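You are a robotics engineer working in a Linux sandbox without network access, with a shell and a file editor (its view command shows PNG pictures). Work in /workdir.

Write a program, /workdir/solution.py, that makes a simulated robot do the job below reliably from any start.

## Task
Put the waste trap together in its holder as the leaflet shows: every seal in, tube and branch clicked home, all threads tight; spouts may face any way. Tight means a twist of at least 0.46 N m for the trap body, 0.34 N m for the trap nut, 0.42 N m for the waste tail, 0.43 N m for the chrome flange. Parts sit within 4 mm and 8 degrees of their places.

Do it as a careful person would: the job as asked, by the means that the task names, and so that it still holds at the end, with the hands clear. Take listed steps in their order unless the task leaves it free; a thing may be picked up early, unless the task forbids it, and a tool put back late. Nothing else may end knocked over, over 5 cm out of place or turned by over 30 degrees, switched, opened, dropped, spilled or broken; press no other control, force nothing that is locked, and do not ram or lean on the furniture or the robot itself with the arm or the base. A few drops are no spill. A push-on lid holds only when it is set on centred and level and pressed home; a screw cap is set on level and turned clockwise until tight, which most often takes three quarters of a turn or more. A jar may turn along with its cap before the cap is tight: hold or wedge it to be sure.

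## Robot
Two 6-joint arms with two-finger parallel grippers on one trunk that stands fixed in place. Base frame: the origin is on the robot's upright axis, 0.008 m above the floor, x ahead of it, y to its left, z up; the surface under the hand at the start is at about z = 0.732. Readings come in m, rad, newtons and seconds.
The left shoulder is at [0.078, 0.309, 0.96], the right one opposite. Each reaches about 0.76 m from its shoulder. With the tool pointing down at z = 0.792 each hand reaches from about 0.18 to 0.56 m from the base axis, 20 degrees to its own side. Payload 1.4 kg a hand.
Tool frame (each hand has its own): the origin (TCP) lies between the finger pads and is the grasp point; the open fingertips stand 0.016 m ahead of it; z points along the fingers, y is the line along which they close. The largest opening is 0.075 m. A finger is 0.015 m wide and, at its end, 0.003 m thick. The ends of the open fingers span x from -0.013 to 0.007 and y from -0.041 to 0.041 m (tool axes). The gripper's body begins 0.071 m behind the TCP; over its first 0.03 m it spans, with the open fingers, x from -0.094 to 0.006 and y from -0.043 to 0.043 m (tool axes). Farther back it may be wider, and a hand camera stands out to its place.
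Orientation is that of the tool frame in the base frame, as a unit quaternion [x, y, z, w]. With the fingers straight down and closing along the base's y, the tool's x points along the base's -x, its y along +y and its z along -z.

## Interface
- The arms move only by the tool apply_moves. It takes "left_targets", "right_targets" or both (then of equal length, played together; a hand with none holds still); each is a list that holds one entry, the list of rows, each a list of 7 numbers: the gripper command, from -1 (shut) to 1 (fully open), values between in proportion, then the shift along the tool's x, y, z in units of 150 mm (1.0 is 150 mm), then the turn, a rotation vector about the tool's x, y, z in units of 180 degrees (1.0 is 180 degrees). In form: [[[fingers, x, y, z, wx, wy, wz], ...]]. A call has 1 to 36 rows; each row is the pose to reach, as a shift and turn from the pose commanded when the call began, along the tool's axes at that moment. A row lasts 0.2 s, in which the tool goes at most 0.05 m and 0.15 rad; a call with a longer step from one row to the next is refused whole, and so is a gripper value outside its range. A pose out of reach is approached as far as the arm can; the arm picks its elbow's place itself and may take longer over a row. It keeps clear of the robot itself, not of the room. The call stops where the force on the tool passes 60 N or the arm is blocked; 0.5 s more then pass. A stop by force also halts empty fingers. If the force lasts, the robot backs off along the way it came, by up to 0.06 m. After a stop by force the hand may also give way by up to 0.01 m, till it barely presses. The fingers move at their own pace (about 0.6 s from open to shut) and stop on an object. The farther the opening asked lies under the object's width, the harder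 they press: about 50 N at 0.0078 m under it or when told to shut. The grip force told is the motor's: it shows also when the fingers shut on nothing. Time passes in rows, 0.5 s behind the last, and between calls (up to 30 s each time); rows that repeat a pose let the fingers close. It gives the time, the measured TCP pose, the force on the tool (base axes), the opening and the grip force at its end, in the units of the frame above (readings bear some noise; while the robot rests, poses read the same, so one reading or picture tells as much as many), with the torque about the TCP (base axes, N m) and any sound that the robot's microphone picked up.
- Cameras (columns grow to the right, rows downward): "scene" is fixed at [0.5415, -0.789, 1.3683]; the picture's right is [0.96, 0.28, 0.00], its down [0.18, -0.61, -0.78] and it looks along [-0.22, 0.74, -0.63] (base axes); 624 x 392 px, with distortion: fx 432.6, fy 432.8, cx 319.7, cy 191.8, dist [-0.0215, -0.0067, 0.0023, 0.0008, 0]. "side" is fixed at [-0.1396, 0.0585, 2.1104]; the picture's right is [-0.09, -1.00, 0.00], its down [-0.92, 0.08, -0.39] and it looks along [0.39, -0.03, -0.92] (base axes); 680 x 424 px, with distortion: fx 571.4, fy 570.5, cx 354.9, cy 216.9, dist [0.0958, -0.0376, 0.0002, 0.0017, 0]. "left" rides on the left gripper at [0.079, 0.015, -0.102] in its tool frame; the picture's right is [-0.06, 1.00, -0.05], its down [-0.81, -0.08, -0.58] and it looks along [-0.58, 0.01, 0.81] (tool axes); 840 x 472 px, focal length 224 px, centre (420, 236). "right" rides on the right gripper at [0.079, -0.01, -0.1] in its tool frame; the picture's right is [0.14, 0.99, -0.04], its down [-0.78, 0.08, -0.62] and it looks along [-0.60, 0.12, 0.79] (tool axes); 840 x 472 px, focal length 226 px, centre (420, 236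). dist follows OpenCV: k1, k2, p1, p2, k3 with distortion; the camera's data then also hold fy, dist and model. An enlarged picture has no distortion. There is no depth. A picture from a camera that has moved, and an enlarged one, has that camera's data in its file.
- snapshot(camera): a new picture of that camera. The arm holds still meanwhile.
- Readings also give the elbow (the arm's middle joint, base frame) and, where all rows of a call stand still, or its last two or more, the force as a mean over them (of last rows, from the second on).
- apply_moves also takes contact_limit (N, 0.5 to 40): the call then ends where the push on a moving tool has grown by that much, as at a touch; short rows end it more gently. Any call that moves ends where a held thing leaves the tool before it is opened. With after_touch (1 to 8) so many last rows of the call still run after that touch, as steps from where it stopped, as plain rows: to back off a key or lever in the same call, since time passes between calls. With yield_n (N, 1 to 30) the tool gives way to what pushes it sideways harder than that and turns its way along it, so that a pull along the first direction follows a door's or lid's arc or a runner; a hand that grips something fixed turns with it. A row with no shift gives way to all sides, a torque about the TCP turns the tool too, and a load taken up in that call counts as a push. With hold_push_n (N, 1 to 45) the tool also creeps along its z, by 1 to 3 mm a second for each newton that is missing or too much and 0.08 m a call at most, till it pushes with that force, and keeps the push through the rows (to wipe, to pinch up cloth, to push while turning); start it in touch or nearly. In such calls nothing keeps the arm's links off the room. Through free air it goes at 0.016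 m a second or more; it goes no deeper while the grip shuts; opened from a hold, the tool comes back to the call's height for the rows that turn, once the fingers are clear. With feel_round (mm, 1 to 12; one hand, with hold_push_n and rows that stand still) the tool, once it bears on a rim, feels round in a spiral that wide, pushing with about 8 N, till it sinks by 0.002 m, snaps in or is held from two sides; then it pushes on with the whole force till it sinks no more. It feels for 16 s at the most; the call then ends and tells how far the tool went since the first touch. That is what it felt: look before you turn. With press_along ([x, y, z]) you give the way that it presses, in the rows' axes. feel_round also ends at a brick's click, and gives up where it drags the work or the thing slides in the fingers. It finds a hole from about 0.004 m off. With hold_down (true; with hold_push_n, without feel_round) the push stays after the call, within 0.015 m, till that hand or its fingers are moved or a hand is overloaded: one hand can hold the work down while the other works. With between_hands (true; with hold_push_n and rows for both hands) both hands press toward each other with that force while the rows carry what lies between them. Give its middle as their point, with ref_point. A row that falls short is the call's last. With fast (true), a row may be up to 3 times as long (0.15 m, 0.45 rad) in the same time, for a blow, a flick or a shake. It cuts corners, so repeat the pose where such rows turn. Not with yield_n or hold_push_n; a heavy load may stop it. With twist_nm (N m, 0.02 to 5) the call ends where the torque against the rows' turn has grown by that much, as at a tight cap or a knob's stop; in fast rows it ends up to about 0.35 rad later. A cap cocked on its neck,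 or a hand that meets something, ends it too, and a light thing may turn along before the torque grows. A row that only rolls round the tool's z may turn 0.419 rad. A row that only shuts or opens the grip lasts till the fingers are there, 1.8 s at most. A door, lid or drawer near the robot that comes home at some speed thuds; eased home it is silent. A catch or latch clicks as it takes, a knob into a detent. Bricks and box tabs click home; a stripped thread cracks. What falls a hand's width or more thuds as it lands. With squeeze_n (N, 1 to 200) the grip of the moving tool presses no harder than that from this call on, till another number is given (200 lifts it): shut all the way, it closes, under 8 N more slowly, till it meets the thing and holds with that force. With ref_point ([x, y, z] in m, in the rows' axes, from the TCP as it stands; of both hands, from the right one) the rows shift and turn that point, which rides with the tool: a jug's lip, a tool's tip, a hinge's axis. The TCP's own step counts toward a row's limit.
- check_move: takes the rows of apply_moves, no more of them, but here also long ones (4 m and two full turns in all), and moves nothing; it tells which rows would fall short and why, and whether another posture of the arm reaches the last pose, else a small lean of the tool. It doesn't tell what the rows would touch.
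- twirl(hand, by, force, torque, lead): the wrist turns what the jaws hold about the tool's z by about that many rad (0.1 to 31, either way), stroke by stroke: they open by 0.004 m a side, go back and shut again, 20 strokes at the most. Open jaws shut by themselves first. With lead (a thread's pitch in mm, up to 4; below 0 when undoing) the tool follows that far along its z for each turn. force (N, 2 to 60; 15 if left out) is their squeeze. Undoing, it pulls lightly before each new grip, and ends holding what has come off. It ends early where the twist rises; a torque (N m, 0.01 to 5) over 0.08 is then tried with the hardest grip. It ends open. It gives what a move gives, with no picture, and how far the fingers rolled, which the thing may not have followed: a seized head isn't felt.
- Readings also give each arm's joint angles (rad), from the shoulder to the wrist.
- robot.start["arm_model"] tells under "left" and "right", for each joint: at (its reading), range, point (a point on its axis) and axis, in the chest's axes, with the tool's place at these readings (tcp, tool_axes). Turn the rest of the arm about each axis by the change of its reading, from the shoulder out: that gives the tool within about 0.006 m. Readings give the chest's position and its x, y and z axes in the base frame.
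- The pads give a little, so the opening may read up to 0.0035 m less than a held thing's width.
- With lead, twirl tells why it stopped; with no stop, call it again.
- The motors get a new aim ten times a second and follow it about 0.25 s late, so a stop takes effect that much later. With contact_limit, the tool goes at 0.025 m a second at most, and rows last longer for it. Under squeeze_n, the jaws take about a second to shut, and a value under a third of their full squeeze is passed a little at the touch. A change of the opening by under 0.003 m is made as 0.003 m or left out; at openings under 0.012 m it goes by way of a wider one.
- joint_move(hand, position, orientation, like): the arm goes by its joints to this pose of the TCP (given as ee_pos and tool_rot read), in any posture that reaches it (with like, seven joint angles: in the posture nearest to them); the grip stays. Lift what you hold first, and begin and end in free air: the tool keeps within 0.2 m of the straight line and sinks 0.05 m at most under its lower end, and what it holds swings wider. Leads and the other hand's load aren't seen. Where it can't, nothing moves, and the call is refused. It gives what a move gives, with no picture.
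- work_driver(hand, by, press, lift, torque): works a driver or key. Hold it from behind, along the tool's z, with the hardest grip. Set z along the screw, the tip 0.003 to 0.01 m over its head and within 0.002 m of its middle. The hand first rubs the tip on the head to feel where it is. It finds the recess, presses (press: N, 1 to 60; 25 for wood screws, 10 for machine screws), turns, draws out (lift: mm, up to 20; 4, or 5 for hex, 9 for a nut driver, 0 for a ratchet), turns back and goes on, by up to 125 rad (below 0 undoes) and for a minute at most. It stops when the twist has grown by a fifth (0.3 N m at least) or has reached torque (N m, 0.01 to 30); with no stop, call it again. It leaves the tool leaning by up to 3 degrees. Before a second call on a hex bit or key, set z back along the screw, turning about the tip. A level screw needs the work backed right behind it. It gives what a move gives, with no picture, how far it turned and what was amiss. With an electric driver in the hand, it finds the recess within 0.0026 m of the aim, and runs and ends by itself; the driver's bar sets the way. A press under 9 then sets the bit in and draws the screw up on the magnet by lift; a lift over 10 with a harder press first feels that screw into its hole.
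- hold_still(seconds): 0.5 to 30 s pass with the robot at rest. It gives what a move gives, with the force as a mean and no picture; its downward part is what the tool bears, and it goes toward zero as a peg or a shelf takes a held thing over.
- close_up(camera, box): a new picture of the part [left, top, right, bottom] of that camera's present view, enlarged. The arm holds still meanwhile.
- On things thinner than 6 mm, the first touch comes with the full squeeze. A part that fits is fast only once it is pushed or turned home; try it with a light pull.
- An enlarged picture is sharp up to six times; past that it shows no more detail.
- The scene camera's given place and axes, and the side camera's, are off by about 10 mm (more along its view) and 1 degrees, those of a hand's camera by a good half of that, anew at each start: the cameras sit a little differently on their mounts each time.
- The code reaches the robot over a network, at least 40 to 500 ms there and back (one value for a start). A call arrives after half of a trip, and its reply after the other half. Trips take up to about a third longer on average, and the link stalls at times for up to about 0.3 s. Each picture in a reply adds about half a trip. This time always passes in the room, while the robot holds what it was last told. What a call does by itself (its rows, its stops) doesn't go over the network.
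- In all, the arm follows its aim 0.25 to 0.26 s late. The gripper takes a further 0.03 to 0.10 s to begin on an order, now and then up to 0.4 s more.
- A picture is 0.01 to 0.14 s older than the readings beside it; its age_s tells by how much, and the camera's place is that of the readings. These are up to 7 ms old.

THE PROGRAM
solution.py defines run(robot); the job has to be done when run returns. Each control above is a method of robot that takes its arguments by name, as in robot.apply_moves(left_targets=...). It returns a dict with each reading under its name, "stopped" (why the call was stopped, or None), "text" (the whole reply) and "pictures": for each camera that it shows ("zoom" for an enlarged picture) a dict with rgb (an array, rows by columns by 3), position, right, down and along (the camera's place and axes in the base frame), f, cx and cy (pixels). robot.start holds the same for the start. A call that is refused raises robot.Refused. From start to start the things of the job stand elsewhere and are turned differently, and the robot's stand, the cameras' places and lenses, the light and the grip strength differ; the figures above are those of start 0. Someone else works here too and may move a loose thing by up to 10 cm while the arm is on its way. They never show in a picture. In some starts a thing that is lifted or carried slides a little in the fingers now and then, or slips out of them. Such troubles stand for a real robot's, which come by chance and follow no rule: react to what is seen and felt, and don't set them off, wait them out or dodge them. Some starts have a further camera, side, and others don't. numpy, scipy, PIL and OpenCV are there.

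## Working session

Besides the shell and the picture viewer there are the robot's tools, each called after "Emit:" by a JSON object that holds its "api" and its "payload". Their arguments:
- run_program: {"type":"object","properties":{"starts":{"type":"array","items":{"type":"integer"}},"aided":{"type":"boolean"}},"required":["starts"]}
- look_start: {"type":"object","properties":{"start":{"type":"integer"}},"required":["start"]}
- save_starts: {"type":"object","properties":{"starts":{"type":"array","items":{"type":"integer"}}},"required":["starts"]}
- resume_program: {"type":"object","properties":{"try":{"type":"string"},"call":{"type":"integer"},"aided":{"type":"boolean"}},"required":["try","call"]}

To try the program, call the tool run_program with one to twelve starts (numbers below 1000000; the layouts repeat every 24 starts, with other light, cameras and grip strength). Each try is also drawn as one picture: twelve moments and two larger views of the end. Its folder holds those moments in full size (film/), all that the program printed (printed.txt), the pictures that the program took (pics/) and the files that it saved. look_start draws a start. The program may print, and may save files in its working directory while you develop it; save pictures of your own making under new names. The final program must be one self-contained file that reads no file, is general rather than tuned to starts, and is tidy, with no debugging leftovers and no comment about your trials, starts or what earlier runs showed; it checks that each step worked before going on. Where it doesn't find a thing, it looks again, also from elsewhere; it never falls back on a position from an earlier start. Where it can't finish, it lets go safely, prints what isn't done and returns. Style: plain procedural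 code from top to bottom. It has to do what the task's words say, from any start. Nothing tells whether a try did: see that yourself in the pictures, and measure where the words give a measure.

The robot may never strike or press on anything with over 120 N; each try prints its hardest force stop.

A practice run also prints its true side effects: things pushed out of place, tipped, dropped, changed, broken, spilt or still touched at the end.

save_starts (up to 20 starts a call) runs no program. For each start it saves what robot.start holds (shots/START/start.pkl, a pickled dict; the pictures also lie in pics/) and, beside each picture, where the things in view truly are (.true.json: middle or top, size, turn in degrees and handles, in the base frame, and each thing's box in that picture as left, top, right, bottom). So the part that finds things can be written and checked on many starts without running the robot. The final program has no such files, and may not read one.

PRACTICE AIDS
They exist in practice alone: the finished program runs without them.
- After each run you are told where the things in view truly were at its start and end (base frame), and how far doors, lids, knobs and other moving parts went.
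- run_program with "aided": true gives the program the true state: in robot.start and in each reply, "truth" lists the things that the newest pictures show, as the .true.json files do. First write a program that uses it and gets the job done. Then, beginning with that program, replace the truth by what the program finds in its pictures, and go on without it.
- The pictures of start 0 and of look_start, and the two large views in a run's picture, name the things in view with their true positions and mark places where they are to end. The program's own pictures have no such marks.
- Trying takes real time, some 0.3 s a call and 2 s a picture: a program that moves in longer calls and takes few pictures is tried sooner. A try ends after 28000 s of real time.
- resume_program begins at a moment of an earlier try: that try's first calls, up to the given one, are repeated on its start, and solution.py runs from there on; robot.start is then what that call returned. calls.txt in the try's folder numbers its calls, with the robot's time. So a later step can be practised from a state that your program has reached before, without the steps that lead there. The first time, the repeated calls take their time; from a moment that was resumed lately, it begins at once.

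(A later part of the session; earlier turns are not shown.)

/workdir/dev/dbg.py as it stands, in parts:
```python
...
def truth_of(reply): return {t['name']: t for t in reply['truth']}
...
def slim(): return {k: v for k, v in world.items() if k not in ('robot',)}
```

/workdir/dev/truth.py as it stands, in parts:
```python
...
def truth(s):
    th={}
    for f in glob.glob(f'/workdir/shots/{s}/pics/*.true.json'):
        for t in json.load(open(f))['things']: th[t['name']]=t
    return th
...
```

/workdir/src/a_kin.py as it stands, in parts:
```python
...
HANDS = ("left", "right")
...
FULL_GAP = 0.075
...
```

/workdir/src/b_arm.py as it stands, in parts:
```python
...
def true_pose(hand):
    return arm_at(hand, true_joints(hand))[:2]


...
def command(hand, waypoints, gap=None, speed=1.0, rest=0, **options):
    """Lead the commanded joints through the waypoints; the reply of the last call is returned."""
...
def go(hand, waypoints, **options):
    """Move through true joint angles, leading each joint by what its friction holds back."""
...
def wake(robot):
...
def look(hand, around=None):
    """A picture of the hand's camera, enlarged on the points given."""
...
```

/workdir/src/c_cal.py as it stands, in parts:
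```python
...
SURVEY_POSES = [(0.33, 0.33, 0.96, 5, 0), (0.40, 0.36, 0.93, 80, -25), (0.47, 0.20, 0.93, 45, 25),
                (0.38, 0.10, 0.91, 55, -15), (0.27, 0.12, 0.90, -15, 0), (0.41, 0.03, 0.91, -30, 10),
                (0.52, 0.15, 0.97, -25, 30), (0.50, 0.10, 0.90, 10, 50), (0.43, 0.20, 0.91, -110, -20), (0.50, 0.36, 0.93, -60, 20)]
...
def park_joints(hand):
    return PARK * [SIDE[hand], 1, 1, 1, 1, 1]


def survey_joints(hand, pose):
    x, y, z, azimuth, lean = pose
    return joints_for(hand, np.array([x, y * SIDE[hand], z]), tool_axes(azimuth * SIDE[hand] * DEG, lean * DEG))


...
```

```bash
cd /workdir; cat src/e_fit.py; cat dev/ld.py dev/dbg.py dev/truth.py dev/e3.py
```

```text
def section(name):
    return np.array(SECTIONS[name], float) * MM


def height_of(name):
    return section(name)[:, 1].max()


def radius_of(name):
    return section(name)[:, 0].max()


def solid(name, foot, axis=UP):
    return dict(name=name, foot=np.array(foot, float), axis=np.array(axis, float))


def middle_of(part):
    return part["foot"] + part["axis"] * height_of(part["name"]) / 2


def across_axes(axis):
    first = unit(np.cross(axis, [0.6, 0.8, 0.0] if abs(axis[2]) > 0.5 else UP))
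    return first, np.cross(axis, first)


def box_around(part, margin):
    first, second = across_axes(part["axis"])
    angles = np.arange(8)[:, None] * np.pi / 4
    rim = (radius_of(part["name"]) + margin) * (np.cos(angles) * first + np.sin(angles) * second)
    return part["foot"] + np.r_[rim - margin * part["axis"], rim + (height_of(part["name"]) + margin) * part["axis"]]


# ---------------------------------------------------------------- fitting a part's edges to a picture

def inside_part(part, points):
    filled = world.setdefault("filled", {})
    if part["name"] not in filled:
        corners = np.int32(np.round(section(part["name"]) / (0.1 * MM)))
        filled[part["name"]] = cv2.erode(cv2.fillPoly(np.zeros((800, 400), np.uint8), [corners + 2], 1), np.ones((5, 5))) > 0
    offset = points - part["foot"]
    height = offset @ part["axis"]
    radius = np.sqrt(np.maximum((offset ** 2).sum(-1) - height ** 2, 0))
    return filled[part["name"]][np.clip(height * 1e4 + 2.5, 0, 799).astype(int), np.clip(radius * 1e4 + 2.5, 5, 399).astype(int)]


def behind_hand(view, points):
    position, axes, _ = arm_at(view["hand"], view["q"])
    start = (points - position) @ axes
    way = (view["place"] - position) @ axes - start
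    half = view["gap"] / 2
    pieces = [[(0, -side, 0, -half), (0, side, 0.35, half + 0.009), (1, 0, 0, 0.008), (0, 0, 1, 0.017), (-1, 0, 1, 0.019)]
              for side in (-1, 1)]
    pieces.append([(0, 0, 1, -0.055), (1, 0, 0, 0.014), (0, 1, 0, 0.07), (0, -1, 0, 0.07), (-1, 0, 0, 0.1)])
    hidden = np.zeros(len(points), bool)
    for planes in map(np.array, pieces):
        slope = way @ planes[:, :3].T
        meet = (planes[:, 3] - start @ planes[:, :3].T) / np.where(np.abs(slope) < 1e-9, 1e-9, slope)
        hidden |= np.where(slope < 0, meet, 0).max(1) < np.where(slope >= 0, meet, 1).min(1)
    return hidden


def in_picture(view, points, border=3):
    pixels = project(view, points)
    return ((pixels > border) & (pixels < np.array(view["rgb"].shape[1::-1]) - 1 - border)).all(-1)


def visible_edges(part, view, others=(), spacing=1.5 * MM):
    """Points on the part's rims and flanks that the view can show, and the edges' directions there."""
    corners, axis = section(part["name"]), part["axis"]
    eye = view["place"] - part["foot"]
    toward = unit(eye - (eye @ axis) * axis)
    sideways, points, directions = np.cross(axis, toward), [], []
    for (radius, height), (next_radius, next_height) in zip(corners, np.roll(corners, -1, axis=0)):
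        if radius > 0:
            angles = np.linspace(0, 2 * np.pi, int(2 * np.pi * radius / spacing), endpoint=False)[:, None]
            points.append(height * axis + radius * (np.cos(angles) * toward + np.sin(angles) * sideways))
            directions.append(np.cos(angles) * sideways - np.sin(angles) * toward)
        if radius == next_radius > 0 and next_height - height > 2.5 * MM and eye @ toward > 1.5 * radius:
            heights = np.arange(height + spacing / 4, next_height, spacing / 2)[:, None]
            cos = radius / (eye @ toward)
            for side in (-1, 1):
                points.append(heights * axis + radius * (cos * toward + side * np.sqrt(1 - cos ** 2) * sideways))
                directions.append(axis + 0 * heights)
    points, directions = part["foot"] + np.concatenate(points), np.concatenate(directions)
    keep = in_picture(view, points) & ~behind_hand(view, points)
    points, directions = points[keep], directions[keep]
    lengths = np.r_[np.arange(0.5, 12, 0.7), np.arange(12, 90, 1.5)][:, None, None] * MM
    sight = points + lengths * unit(view["place"] - points)
    keep = ~np.any([inside_part(thing, sight).any(0) for thing in (part, *others)], axis=0)
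    return points[keep], directions[keep]


def edge_normals(view, points, directions):
    along = unit(project(view, points + 0.1 * MM * directions) - project(view, points))
    return along[:, ::-1] * [1, -1]


def edge_tensor(rgb, blur):
    """Products of the colour gradients, (xx, xy, yy) per pixel, in units of the picture's grain."""
    smooth = cv2.GaussianBlur(np.float32(rgb), (0, 0), blur)
    dx, dy = cv2.Scharr(smooth, -1, 1, 0) / 32, cv2.Scharr(smooth, -1, 0, 1) / 32
    tensor = np.stack([(dx * dx).sum(-1), (dx * dy).sum(-1), (dy * dy).sum(-1)], -1)
    return tensor / (4 * np.median(tensor[..., 0] + tensor[..., 2]) + 2.0)


def edge_strength(tensor, normals):
    x, y = normals[..., 0], normals[..., 1]
    across = tensor[..., 0] * x * x + 2 * tensor[..., 1] * x * y + tensor[..., 2] * y * y
    along = tensor[..., 0] + tensor[..., 2] - across
    return np.maximum(np.sqrt(np.maximum(across, 0)) - 1.5 * np.sqrt(np.maximum(along, 0)), 0)


def nearest_edges(view, pixels, normals, reach):
    """For each point, how many pixels along its normal the likeliest edge lies, and how clear that is."""
    if "tensor" not in view:
        view["tensor"] = edge_tensor(view["rgb"], 0.9)
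    steps = np.arange(-np.ceil(reach) - 1, np.ceil(reach) + 1.5, 0.5)
    spots = np.float32(pixels[:, None] + steps[:, None] * normals[:, None])
    strength = edge_strength(cv2.remap(view["tensor"], spots, None, cv2.INTER_LINEAR), normals[:, None])
    before, here, after = strength[:, :-2], strength[:, 1:-1], strength[:, 2:]
    clear = np.where((here >= before) & (here > after), here / (here + 2), 0)
    rows, best = np.arange(len(pixels)), (clear * np.exp(-0.7 * (steps[1:-1] / reach) ** 2)).argmax(1)
    before, here, after = before[rows, best], here[rows, best], after[rows, best]
    return steps[1:-1][best] + 0.25 * np.clip((after - before) / np.maximum(2 * here - before - after, 1e-6), -1, 1), clear[rows, best]


def pixels_per_metre(view, point):
    return view["f"] / ((point - view["place"]) @ view["axes"][:, 2])


def moved(part, shift, rotation=np.zeros(3), pivot=None):
    pivot, matrix = middle_of(part) if pivot is None else pivot, turn(rotation)
    return dict(part, foot=pivot + shift + matrix @ (part["foot"] - pivot), axis=matrix @ part["axis"])


def rough_shift(parts, view, others, sideways, depth):
    """The shift of a group of parts, within the limits across and along the view, that best covers the picture's edges."""
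    centre = middle_of(parts[-1])
    shrink = min(1.0, 2000 / pixels_per_metre(view, centre))
    small = cv2.resize(view["rgb"], None, fx=shrink, fy=shrink, interpolation=cv2.INTER_AREA)
    tensor, reach = edge_tensor(small, 0.8), int(sideways * shrink * pixels_per_metre(view, centre)) + 1
    maps = []
    for angle in np.arange(12) * np.pi / 12:
        strength = edge_strength(tensor, np.array([np.cos(angle), np.sin(angle)]))
        strength = np.float32(strength / (strength + 2))
        maps.append(np.pad(cv2.GaussianBlur(strength, (0, 0), 0.8) - cv2.GaussianBlur(strength, (0, 0), 5), reach + 40))
    points, directions = group_edges(parts, view, others, 2 * MM)
    normals = edge_normals(view, points, directions)
    bins = np.round(np.arctan2(normals[:, 1], normals[:, 0]) * 12 / np.pi).astype(int) % 12
    offsets = np.arange(-reach, reach + 1)
    likely = 1 - 0.2 * (offsets[:, None] ** 2 + offsets ** 2) / reach ** 2
    line, best = unit(centre - view["place"]), (-np.inf, np.zeros(3))
    for farther in np.linspace(-depth, depth, 2 * int(depth / (0.012 * np.linalg.norm(centre - view["place"]))) + 3):
        pixels = np.round((project(view, points + farther * line) + 0.5) * shrink - 0.5).astype(int) + 40
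        total = np.zeros_like(likely)
        for (column, row), direction in zip(np.clip(pixels, 0, np.array(small.shape[1::-1]) + 79), bins):
            total += maps[direction][row:row + len(offsets), column:column + len(offsets)]
        total *= likely * (1 - 0.1 * (farther / depth) ** 2)
        row, column = np.unravel_index(total.argmax(), total.shape)
        if total.max() > best[0]:
            there = centre + farther * line
            across = view["axes"][:, :2] @ offsets[[column, row]] / (shrink * pixels_per_metre(view, there))
            best = (total.max(), farther * line + across)
    return best[1]


def group_edges(parts, view, others, spacing=1.5 * MM):
    edges = [visible_edges(part, view, [p for p in (*parts, *others) if p is not part], spacing) for part in parts]
    return np.concatenate([e[0] for e in edges]), np.concatenate([e[1] for e in edges])


def refine(parts, views, others=(), shift_spread=5 * MM, tilt_spread=0.5 * DEG, reaches=(1.5, 1.0, 0.7, 0.5, 0.4)):
    """Move a rigid group of parts onto the edges in the views. Returns it and the share of its edges that were found."""
    spread, total = np.r_[np.broadcast_to(shift_spread, 3), [tilt_spread] * 3], np.zeros(6)
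    for reach in reaches:
        pivot, slopes, misses, weights = middle_of(parts[-1]), [], [], []
        for view in views:
            points, directions = group_edges(parts, view, others)
            if len(points) < 10:
                continue
            scale = pixels_per_metre(view, pivot)
            pixels, normals = project(view, points), edge_normals(view, points, directions)
            miss, clear = nearest_edges(view, pixels, normals, max(reach * MM * scale, 1.0 + reach))
            slope = np.transpose([((project(view, points + 1e-5 * e) - pixels) * normals).sum(1) * 1e5 for e in np.eye(3)])
            blur = max(0.35 * reach * MM * scale, 0.5)
            slopes.append(np.c_[slope, np.cross(points - pivot, slope)] / blur)
            misses.append(miss / blur)
            weights.append(clear)
        if not slopes:
            return parts, 0.0
        slopes, misses, weights, step = np.concatenate(slopes), np.concatenate(misses), np.concatenate(weights), np.zeros(6)
        for _ in range(4):
            weighted = slopes * (0.3 * weights / (1 + (misses - slopes @ step) ** 2) ** 2)[:, None]
            step = np.linalg.solve(weighted.T @ slopes + np.diag(spread ** -2.0), weighted.T @ misses - total / spread ** 2)
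        total += step
        parts = [moved(part, step[:3], step[3:], pivot) for part in parts]
    return parts, float(np.mean(np.minimum(2 * weights, 1) * (np.abs(misses - slopes @ step) < 1.5)))


def measure(parts, view, others=(), sideways=8 * MM, depth=8 * MM, tilt_spread=0.5 * DEG):
    """Find a rigid group of parts near where it is expected in a view."""
    shift = rough_shift(parts, view, others, sideways, depth)
    return refine([moved(part, shift) for part in parts], [view], others, tilt_spread=tilt_spread)
import glob,pickle,sys,os
for _f in sorted(glob.glob('/workdir/src/[a-y]_*.py')): exec(compile(open(_f).read(),_f,'exec'))
np.set_printoptions(precision=3,suppress=True,linewidth=200)
def load(run,name='data.pkl'):
    d=pickle.load(open(f'/workdir/runs/{run}/{name}','rb')); world.clear(); world.update(d['world']); return d
def mont(out,ims,cols,sc=1,labels=None):
    ims=[cv2.resize(i,None,fx=sc,fy=sc,interpolation=cv2.INTER_AREA) for i in ims]
    H=max(i.shape[0] for i in ims);W=max(i.shape[1] for i in ims)
    g=np.zeros((-(-len(ims)//cols)*H,cols*W,3),np.uint8)
    for k,i in enumerate(ims):
        y,x=k//cols*H,k%cols*W; g[y:y+i.shape[0],x:x+i.shape[1]]=i
        cv2.putText(g,str(labels[k] if labels else k),(x+3,y+14),0,.45,(255,0,255),1)
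    cv2.imwrite(out,g[:,:,::-1])
def draw(view,parts,others=(),im=None,col=(255,0,0),rad=1):
    im=view['rgb'].copy() if im is None else im
    P,_=group_edges(parts,view,others)
    for u in project(view,P): cv2.circle(im,(int(round(u[0]*16)),int(round(u[1]*16))),rad*16 if rad else 6,col,-1,cv2.LINE_AA,4)
    return im
def tsolid(t):
    c=np.array([*t['centre'][:2],t['foot_top_z'][0]])
    if t['name'] in('trap body','hose branch','overflow collar'): c=c-heading(t['yaw']*DEG)*(t['size'][0]-t['size'][1])/2
    return solid(t['name'],c)


import pickle, time
np.set_printoptions(precision=4, suppress=True, linewidth=170)
def truth_of(reply): return {t['name']: t for t in reply['truth']}
def rep(hand, tag=''):
    r = world['reply']; q = read_joints(hand)
    print(tag, 't', r['time_s'], 'p', true_pose(hand)[0], 'aim-q', np.round((world[hand]['aim'] - q) / DEG, 2), 'F', r[hand + '_ft_force'], 'T', r[hand + '_ft_torque'], 'gap', r[hand + '_finger_gap'], r[hand + '_gripper_force'], r['stopped'] or '')
def slim(): return {k: v for k, v in world.items() if k not in ('robot',)}
import json,pickle,glob
import numpy as np
def truth(s):
    th={}
    for f in glob.glob(f'/workdir/shots/{s}/pics/*.true.json'):
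        for t in json.load(open(f))['things']: th[t['name']]=t
    return th
def start(s): return pickle.load(open(f'/workdir/shots/{s}/start.pkl','rb'))
NAMES=['trap cup','black cup seal','trap body','dip tube','red pipe seal','yellow slip ring','trap nut','hose branch','blue washer','waste tail','overflow collar','orange sink seal','chrome flange','basin stopper']
def run(robot):
    wake(robot); T = truth_of(robot.start)
    views = survey(); t = time.process_time()
    print('miss', calibrate(views), time.process_time() - t)
    for h in HANDS: print(h, np.round(world[h]['fit'], 2))
    board = T['trap cup']['foot_top_z'][0]; close = []
    names = [n for n in T if n not in ('green work board', 'leaflet', 'numbered head', 'scrap tray', 'tamper guard')]
    for hand in HANDS:
        for n in sorted(names, key=lambda n: T[n]['centre'][1]):
            c = np.array(T[n]['centre'])
            if (c[1] > 0) != (hand == 'left'): continue
            d = c - shoulder(hand); az = np.arctan2(d[1], d[0])
            for lean, back, dz in ((40, .06, .095), (5, -.02, .1), (25, .03, .095)):
                a = az + (0.7 * (lean == 25))
                q = joints_for(hand, np.array([*(c - back * heading(a))[:2], board + dz]), tool_axes(a, lean * DEG))
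                if joint_room(q) < .05 or camera_on(hand, q, world[hand]['fit'])[0][0] < .17: continue
                go(hand, [q], rest=2)
                v = look(hand, c + np.array([[x, y, z] for x in (-.035, .035) for y in (-.035, .035) for z in (-.03, .03)]))
                v['name'] = n; close.append(v)
        q = joints_for(hand, np.array([.4, .2 * SIDE[hand], .95]), tool_axes(0, 0)); go(hand, [q], rest=2)
        for gap in (.075, .04, .0):
            command(hand, [], gap=gap, rest=5); p, R = true_pose(hand)
            v = look(hand, p + np.array([[0, .055, .025], [0, -.055, -.02]]) @ R.T); v['name'] = 'fingers'; close.append(v)
        go(hand, [park_joints(hand)], gap=FULL_GAP)
    pickle.dump(dict(views=views, close=close, truth=T, world=slim()), open('data.pkl', 'wb'))
    b = T['green work board']; hand = 'right'
    along = heading(b['yaw'] * DEG); spots = [np.array(b['centre']) + along * u + np.cross(UP, along) * v for u in np.arange(-.3, .3, .02) for v in np.arange(-.14, .14, .02)]
    def clear(s): return min(np.linalg.norm((s - k * heading(np.arctan2(s[1] + .3, s[0] - .06)) - T[n]['centre'])[:2]) for n in names for k in (0, .06, .12))
    s = max([s for s in spots if .42 < np.linalg.norm((s - shoulder(hand))[:2]) < .6], key=clear); print('spot', s, clear(s), board)
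    R = tool_axes(np.arctan2(s[1] + .3, s[0] - .06), 35 * DEG); at = lambda dz: joints_for(hand, np.array([s[0], s[1], board + dz]), R)
    go(hand, [at(.12), at(.04)], gap=0); rep(hand); settle(hand, at(.04)); rep(hand)
    for dz in np.arange(.035, -.03, -.005):
        go(hand, [at(dz)]); rep(hand, '%.3f' % dz)
    go(hand, [at(.04)]); rep(hand)
    r = go(hand, [at(-.02)], contact_limit=5, speed=.2); rep(hand); print(r['text'][:300])
    command(hand, [], rest=2); rep(hand)
    r = command(hand, [], rest=15, hold_push_n=20, press_along=list(-read_pose(hand)[1][2])); rep(hand); print(r['text'][:300])
    command(hand, [], rest=2); rep(hand)
    go(hand, [at(.05)]); rep(hand)
```

View /workdir/start0/pics/000_scene.png

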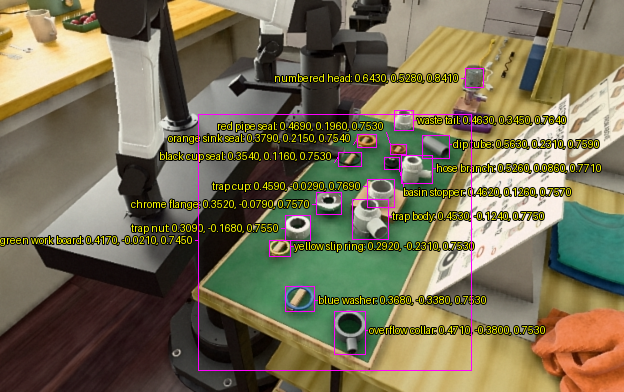

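```bash
cd /workdir; ls -la runs/007_start0 runs/007_start16 shots/0 shots/0/pics pics; python3 -c "
import sys; sys.path.insert(0,'dev')
from truth import *
for n,t in truth(0).items(): print(t)
"
```

```text
pics:
total 8
drwxr-xr-x 2 agent agent 4096 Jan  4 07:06 .
drwxr-xr-x 8 agent agent 4096 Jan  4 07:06 ..

runs/007_start0:
total 1828
drwxr-xr-x 2 agent agent    4096 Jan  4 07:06 .
drwxr-xr-x 8 agent agent    4096 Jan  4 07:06 ..
-rw-r--r-- 1 agent agent    3431 Jan  1  1970 calls.txt
-rw-r--r-- 1 agent agent 1833196 Jan  1  1970 film.png
-rw-r--r-- 1 agent agent    3987 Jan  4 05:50 printed.txt
-rw-r--r-- 1 agent agent   18590 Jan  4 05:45 solution.py

runs/007_start16:
total 1812
drwxr-xr-x 2 agent agent    4096 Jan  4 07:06 .
drwxr-xr-x 8 agent agent    4096 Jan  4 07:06 ..
-rw-r--r-- 1 agent agent    3337 Jan  1  1970 calls.txt
-rw-r--r-- 1 agent agent 1815655 Jan  1  1970 film.png
-rw-r--r-- 1 agent agent    3940 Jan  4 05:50 printed.txt
-rw-r--r-- 1 agent agent   18590 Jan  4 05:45 solution.py

shots/0:
total 3904
drwxr-xr-x  3 agent agent    4096 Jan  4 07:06 .
drwxr-xr-x 34 agent agent    4096 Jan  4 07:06 ..
drwxr-xr-x  2 agent agent    4096 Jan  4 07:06 pics
-rw-r--r--  1 agent agent 3982951 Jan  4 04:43 start.pkl

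shots/0/pics:
total 1976
drwxr-xr-x 2 agent agent   4096 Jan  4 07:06 .
drwxr-xr-x 3 agent agent   4096 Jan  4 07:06 ..
-rw-r--r-- 1 agent agent    197 Jan  1  1970 000_left.json
-rw-r--r-- 1 agent agent 607752 Jan  1  1970 000_left.png
-rw-r--r-- 1 agent agent   2659 Jan  1  1970 000_left.true.json
-rw-r--r-- 1 agent agent    199 Jan  1  1970 000_right.json
-rw-r--r-- 1 agent agent 549173 Jan  1  1970 000_right.png
-rw-r--r-- 1 agent agent   2809 Jan  1  1970 000_right.true.json
-rw-r--r-- 1 agent agent    275 Jan  1  1970 000_scene.json
-rw-r--r-- 1 agent agent 373992 Jan  1  1970 000_scene.png
-rw-r--r-- 1 agent agent   2811 Jan  1  1970 000_scene.true.json
-rw-r--r-- 1 agent agent    278 Jan  1  1970 000_side.json
-rw-r--r-- 1 agent agent 439617 Jan  1  1970 000_side.png
-rw-r--r-- 1 agent agent   2813 Jan  1  1970 000_side.true.json
{'name': 'black cup seal', 'centre': [0.354, 0.116, 0.753], 'size': [0.059, 0.059, 0.004], 'yaw': -95.0, 'tilt': 0, 'foot_top_z': [0.751, 0.755], 'box': [150, 187, 203, 224]}
{'name': 'red pipe seal', 'centre': [0.469, 0.196, 0.753], 'size': [0.04, 0.04, 0.005], 'yaw': -106.0, 'tilt': 0, 'foot_top_z': [0.751, 0.756], 'box': [254, 251, 281, 269]}
{'name': 'yellow slip ring', 'centre': [0.292, -0.231, 0.753], 'size': [0.04, 0.04, 0.004], 'yaw': -83.0, 'tilt': 0, 'foot_top_z': [0.751, 0.755]}
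{'name': 'blue washer', 'centre': [0.368, -0.338, 0.753], 'size': [0.051, 0.051, 0.004], 'yaw': 91.0, 'tilt': 0, 'foot_top_z': [0.751, 0.755]}
{'name': 'overflow collar', 'centre': [0.471, -0.38, 0.753], 'size': [0.07, 0.051, 0.02], 'yaw': -71.0, 'tilt': 0, 'foot_top_z': [0.743, 0.763]}
{'name': 'orange sink seal', 'centre': [0.379, 0.215, 0.754], 'size': [0.054, 0.054, 0.006], 'yaw': -108.0, 'tilt': 0, 'foot_top_z': [0.751, 0.757], 'box': [233, 200, 275, 232]}
{'name': 'basin stopper', 'centre': [0.462, 0.126, 0.757], 'size': [0.038, 0.038, 0.028], 'yaw': 157.0, 'tilt': 0, 'foot_top_z': [0.743, 0.77], 'box': [211, 252, 237, 270]}
{'name': 'trap body', 'centre': [0.453, -0.124, 0.775], 'size': [0.082, 0.059, 0.065], 'yaw': -47.0, 'tilt': 0, 'foot_top_z': [0.743, 0.808], 'box': [0, 247, 88, 301]}
{'name': 'dip tube', 'centre': [0.563, 0.231, 0.759], 'size': [0.032, 0.032, 0.07], 'yaw': -1.0, 'tilt': 90, 'foot_top_z': [0.743, 0.775]}
{'name': 'trap nut', 'centre': [0.309, -0.168, 0.755], 'size': [0.051, 0.051, 0.024], 'yaw': -14.0, 'tilt': 0, 'foot_top_z': [0.743, 0.767]}
{'name': 'hose branch', 'centre': [0.526, 0.086, 0.771], 'size': [0.074, 0.051, 0.056], 'yaw': -9.0, 'tilt': 0, 'foot_top_z': [0.743, 0.799], 'box': [188, 271, 235, 310]}
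{'name': 'waste tail', 'centre': [0.463, 0.345, 0.764], 'size': [0.051, 0.051, 0.042], 'yaw': -130.0, 'tilt': 0, 'foot_top_z': [0.743, 0.785], 'box': [336, 236, 366, 271]}
{'name': 'chrome flange', 'centre': [0.352, -0.079, 0.757], 'size': [0.058, 0.058, 0.028], 'yaw': 10.0, 'tilt': 0, 'foot_top_z': [0.743, 0.771], 'box': [0, 200, 53, 238]}
{'name': 'trap cup', 'centre': [0.459, -0.029, 0.769], 'size': [0.059, 0.059, 0.052], 'yaw': -101.0, 'tilt': 0, 'foot_top_z': [0.743, 0.795], 'box': [80, 256, 147, 296]}
{'name': 'green work board', 'centre': [0.417, -0.021, 0.745], 'size': [0.76, 0.345, 0.027], 'yaw': -101.0, 'tilt': 0, 'foot_top_z': [0.732, 0.759], 'box': [0, 124, 360, 311]}
{'name': 'numbered head', 'centre': [0.643, 0.528, 0.841], 'size': [0.047, 0.047, 0.042], 'yaw': -101.0, 'tilt': 0, 'foot_top_z': [0.82, 0.862], 'box': [441, 323, 461, 345]}
```

```bash
cd /workdir; cat >> dev/dbg.py <<'EOF'
def pack(v, q=None):
    v = {k: x for k, x in v.items() if k not in ('tensor', 'maps', 'cache')}
    v['rgb'] = cv2.imencode('.png', v['rgb'])[1] if q is None else cv2.imencode('.jpg', v['rgb'], [cv2.IMWRITE_JPEG_QUALITY, q, cv2.IMWRITE_JPEG_SAMPLING_FACTOR, cv2.IMWRITE_JPEG_SAMPLING_FACTOR_444])[1]
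    return v
EOF
cat >> dev/ld.py <<'EOF'
def unpack(v):
    if v['rgb'].ndim<3: v['rgb']=cv2.imdecode(v['rgb'],1)
    return v
EOF
cat > dev/e4.py <<'EOF'
def run(robot):
    wake(robot); T = truth_of(robot.start); views = []; close = []
    for hand in HANDS:
        go(hand, [park_joints(hand)])
    for hand in HANDS:
        for k, pose in enumerate(SURVEY_POSES):
            go(hand, [survey_joints(hand, pose)], rest=2, gap=FULL_GAP)
            views.append(look(hand))
            if k == 5:
                for gap in (.075, .03):
                    command(hand, [], gap=gap, rest=5); p, R = true_pose(hand)
                    close.append(look(hand, p + np.array([[0, .06, .03], [0, -.06, .03], [0, .06, -.03], [0, -.06, -.03]]) @ R.T))
        go(hand, [park_joints(hand)])
    pickle.dump(dict(views=[pack(v) for v in views], close=[pack(v) for v in close], truth=T, world=slim()), open('data.pkl', 'wb'))
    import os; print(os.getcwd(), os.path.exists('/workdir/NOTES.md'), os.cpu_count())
EOF
cat src/a_kin.py src/b_arm.py src/c_cal.py dev/dbg.py dev/e4.py > solution.py
```

```text
(no output)
```

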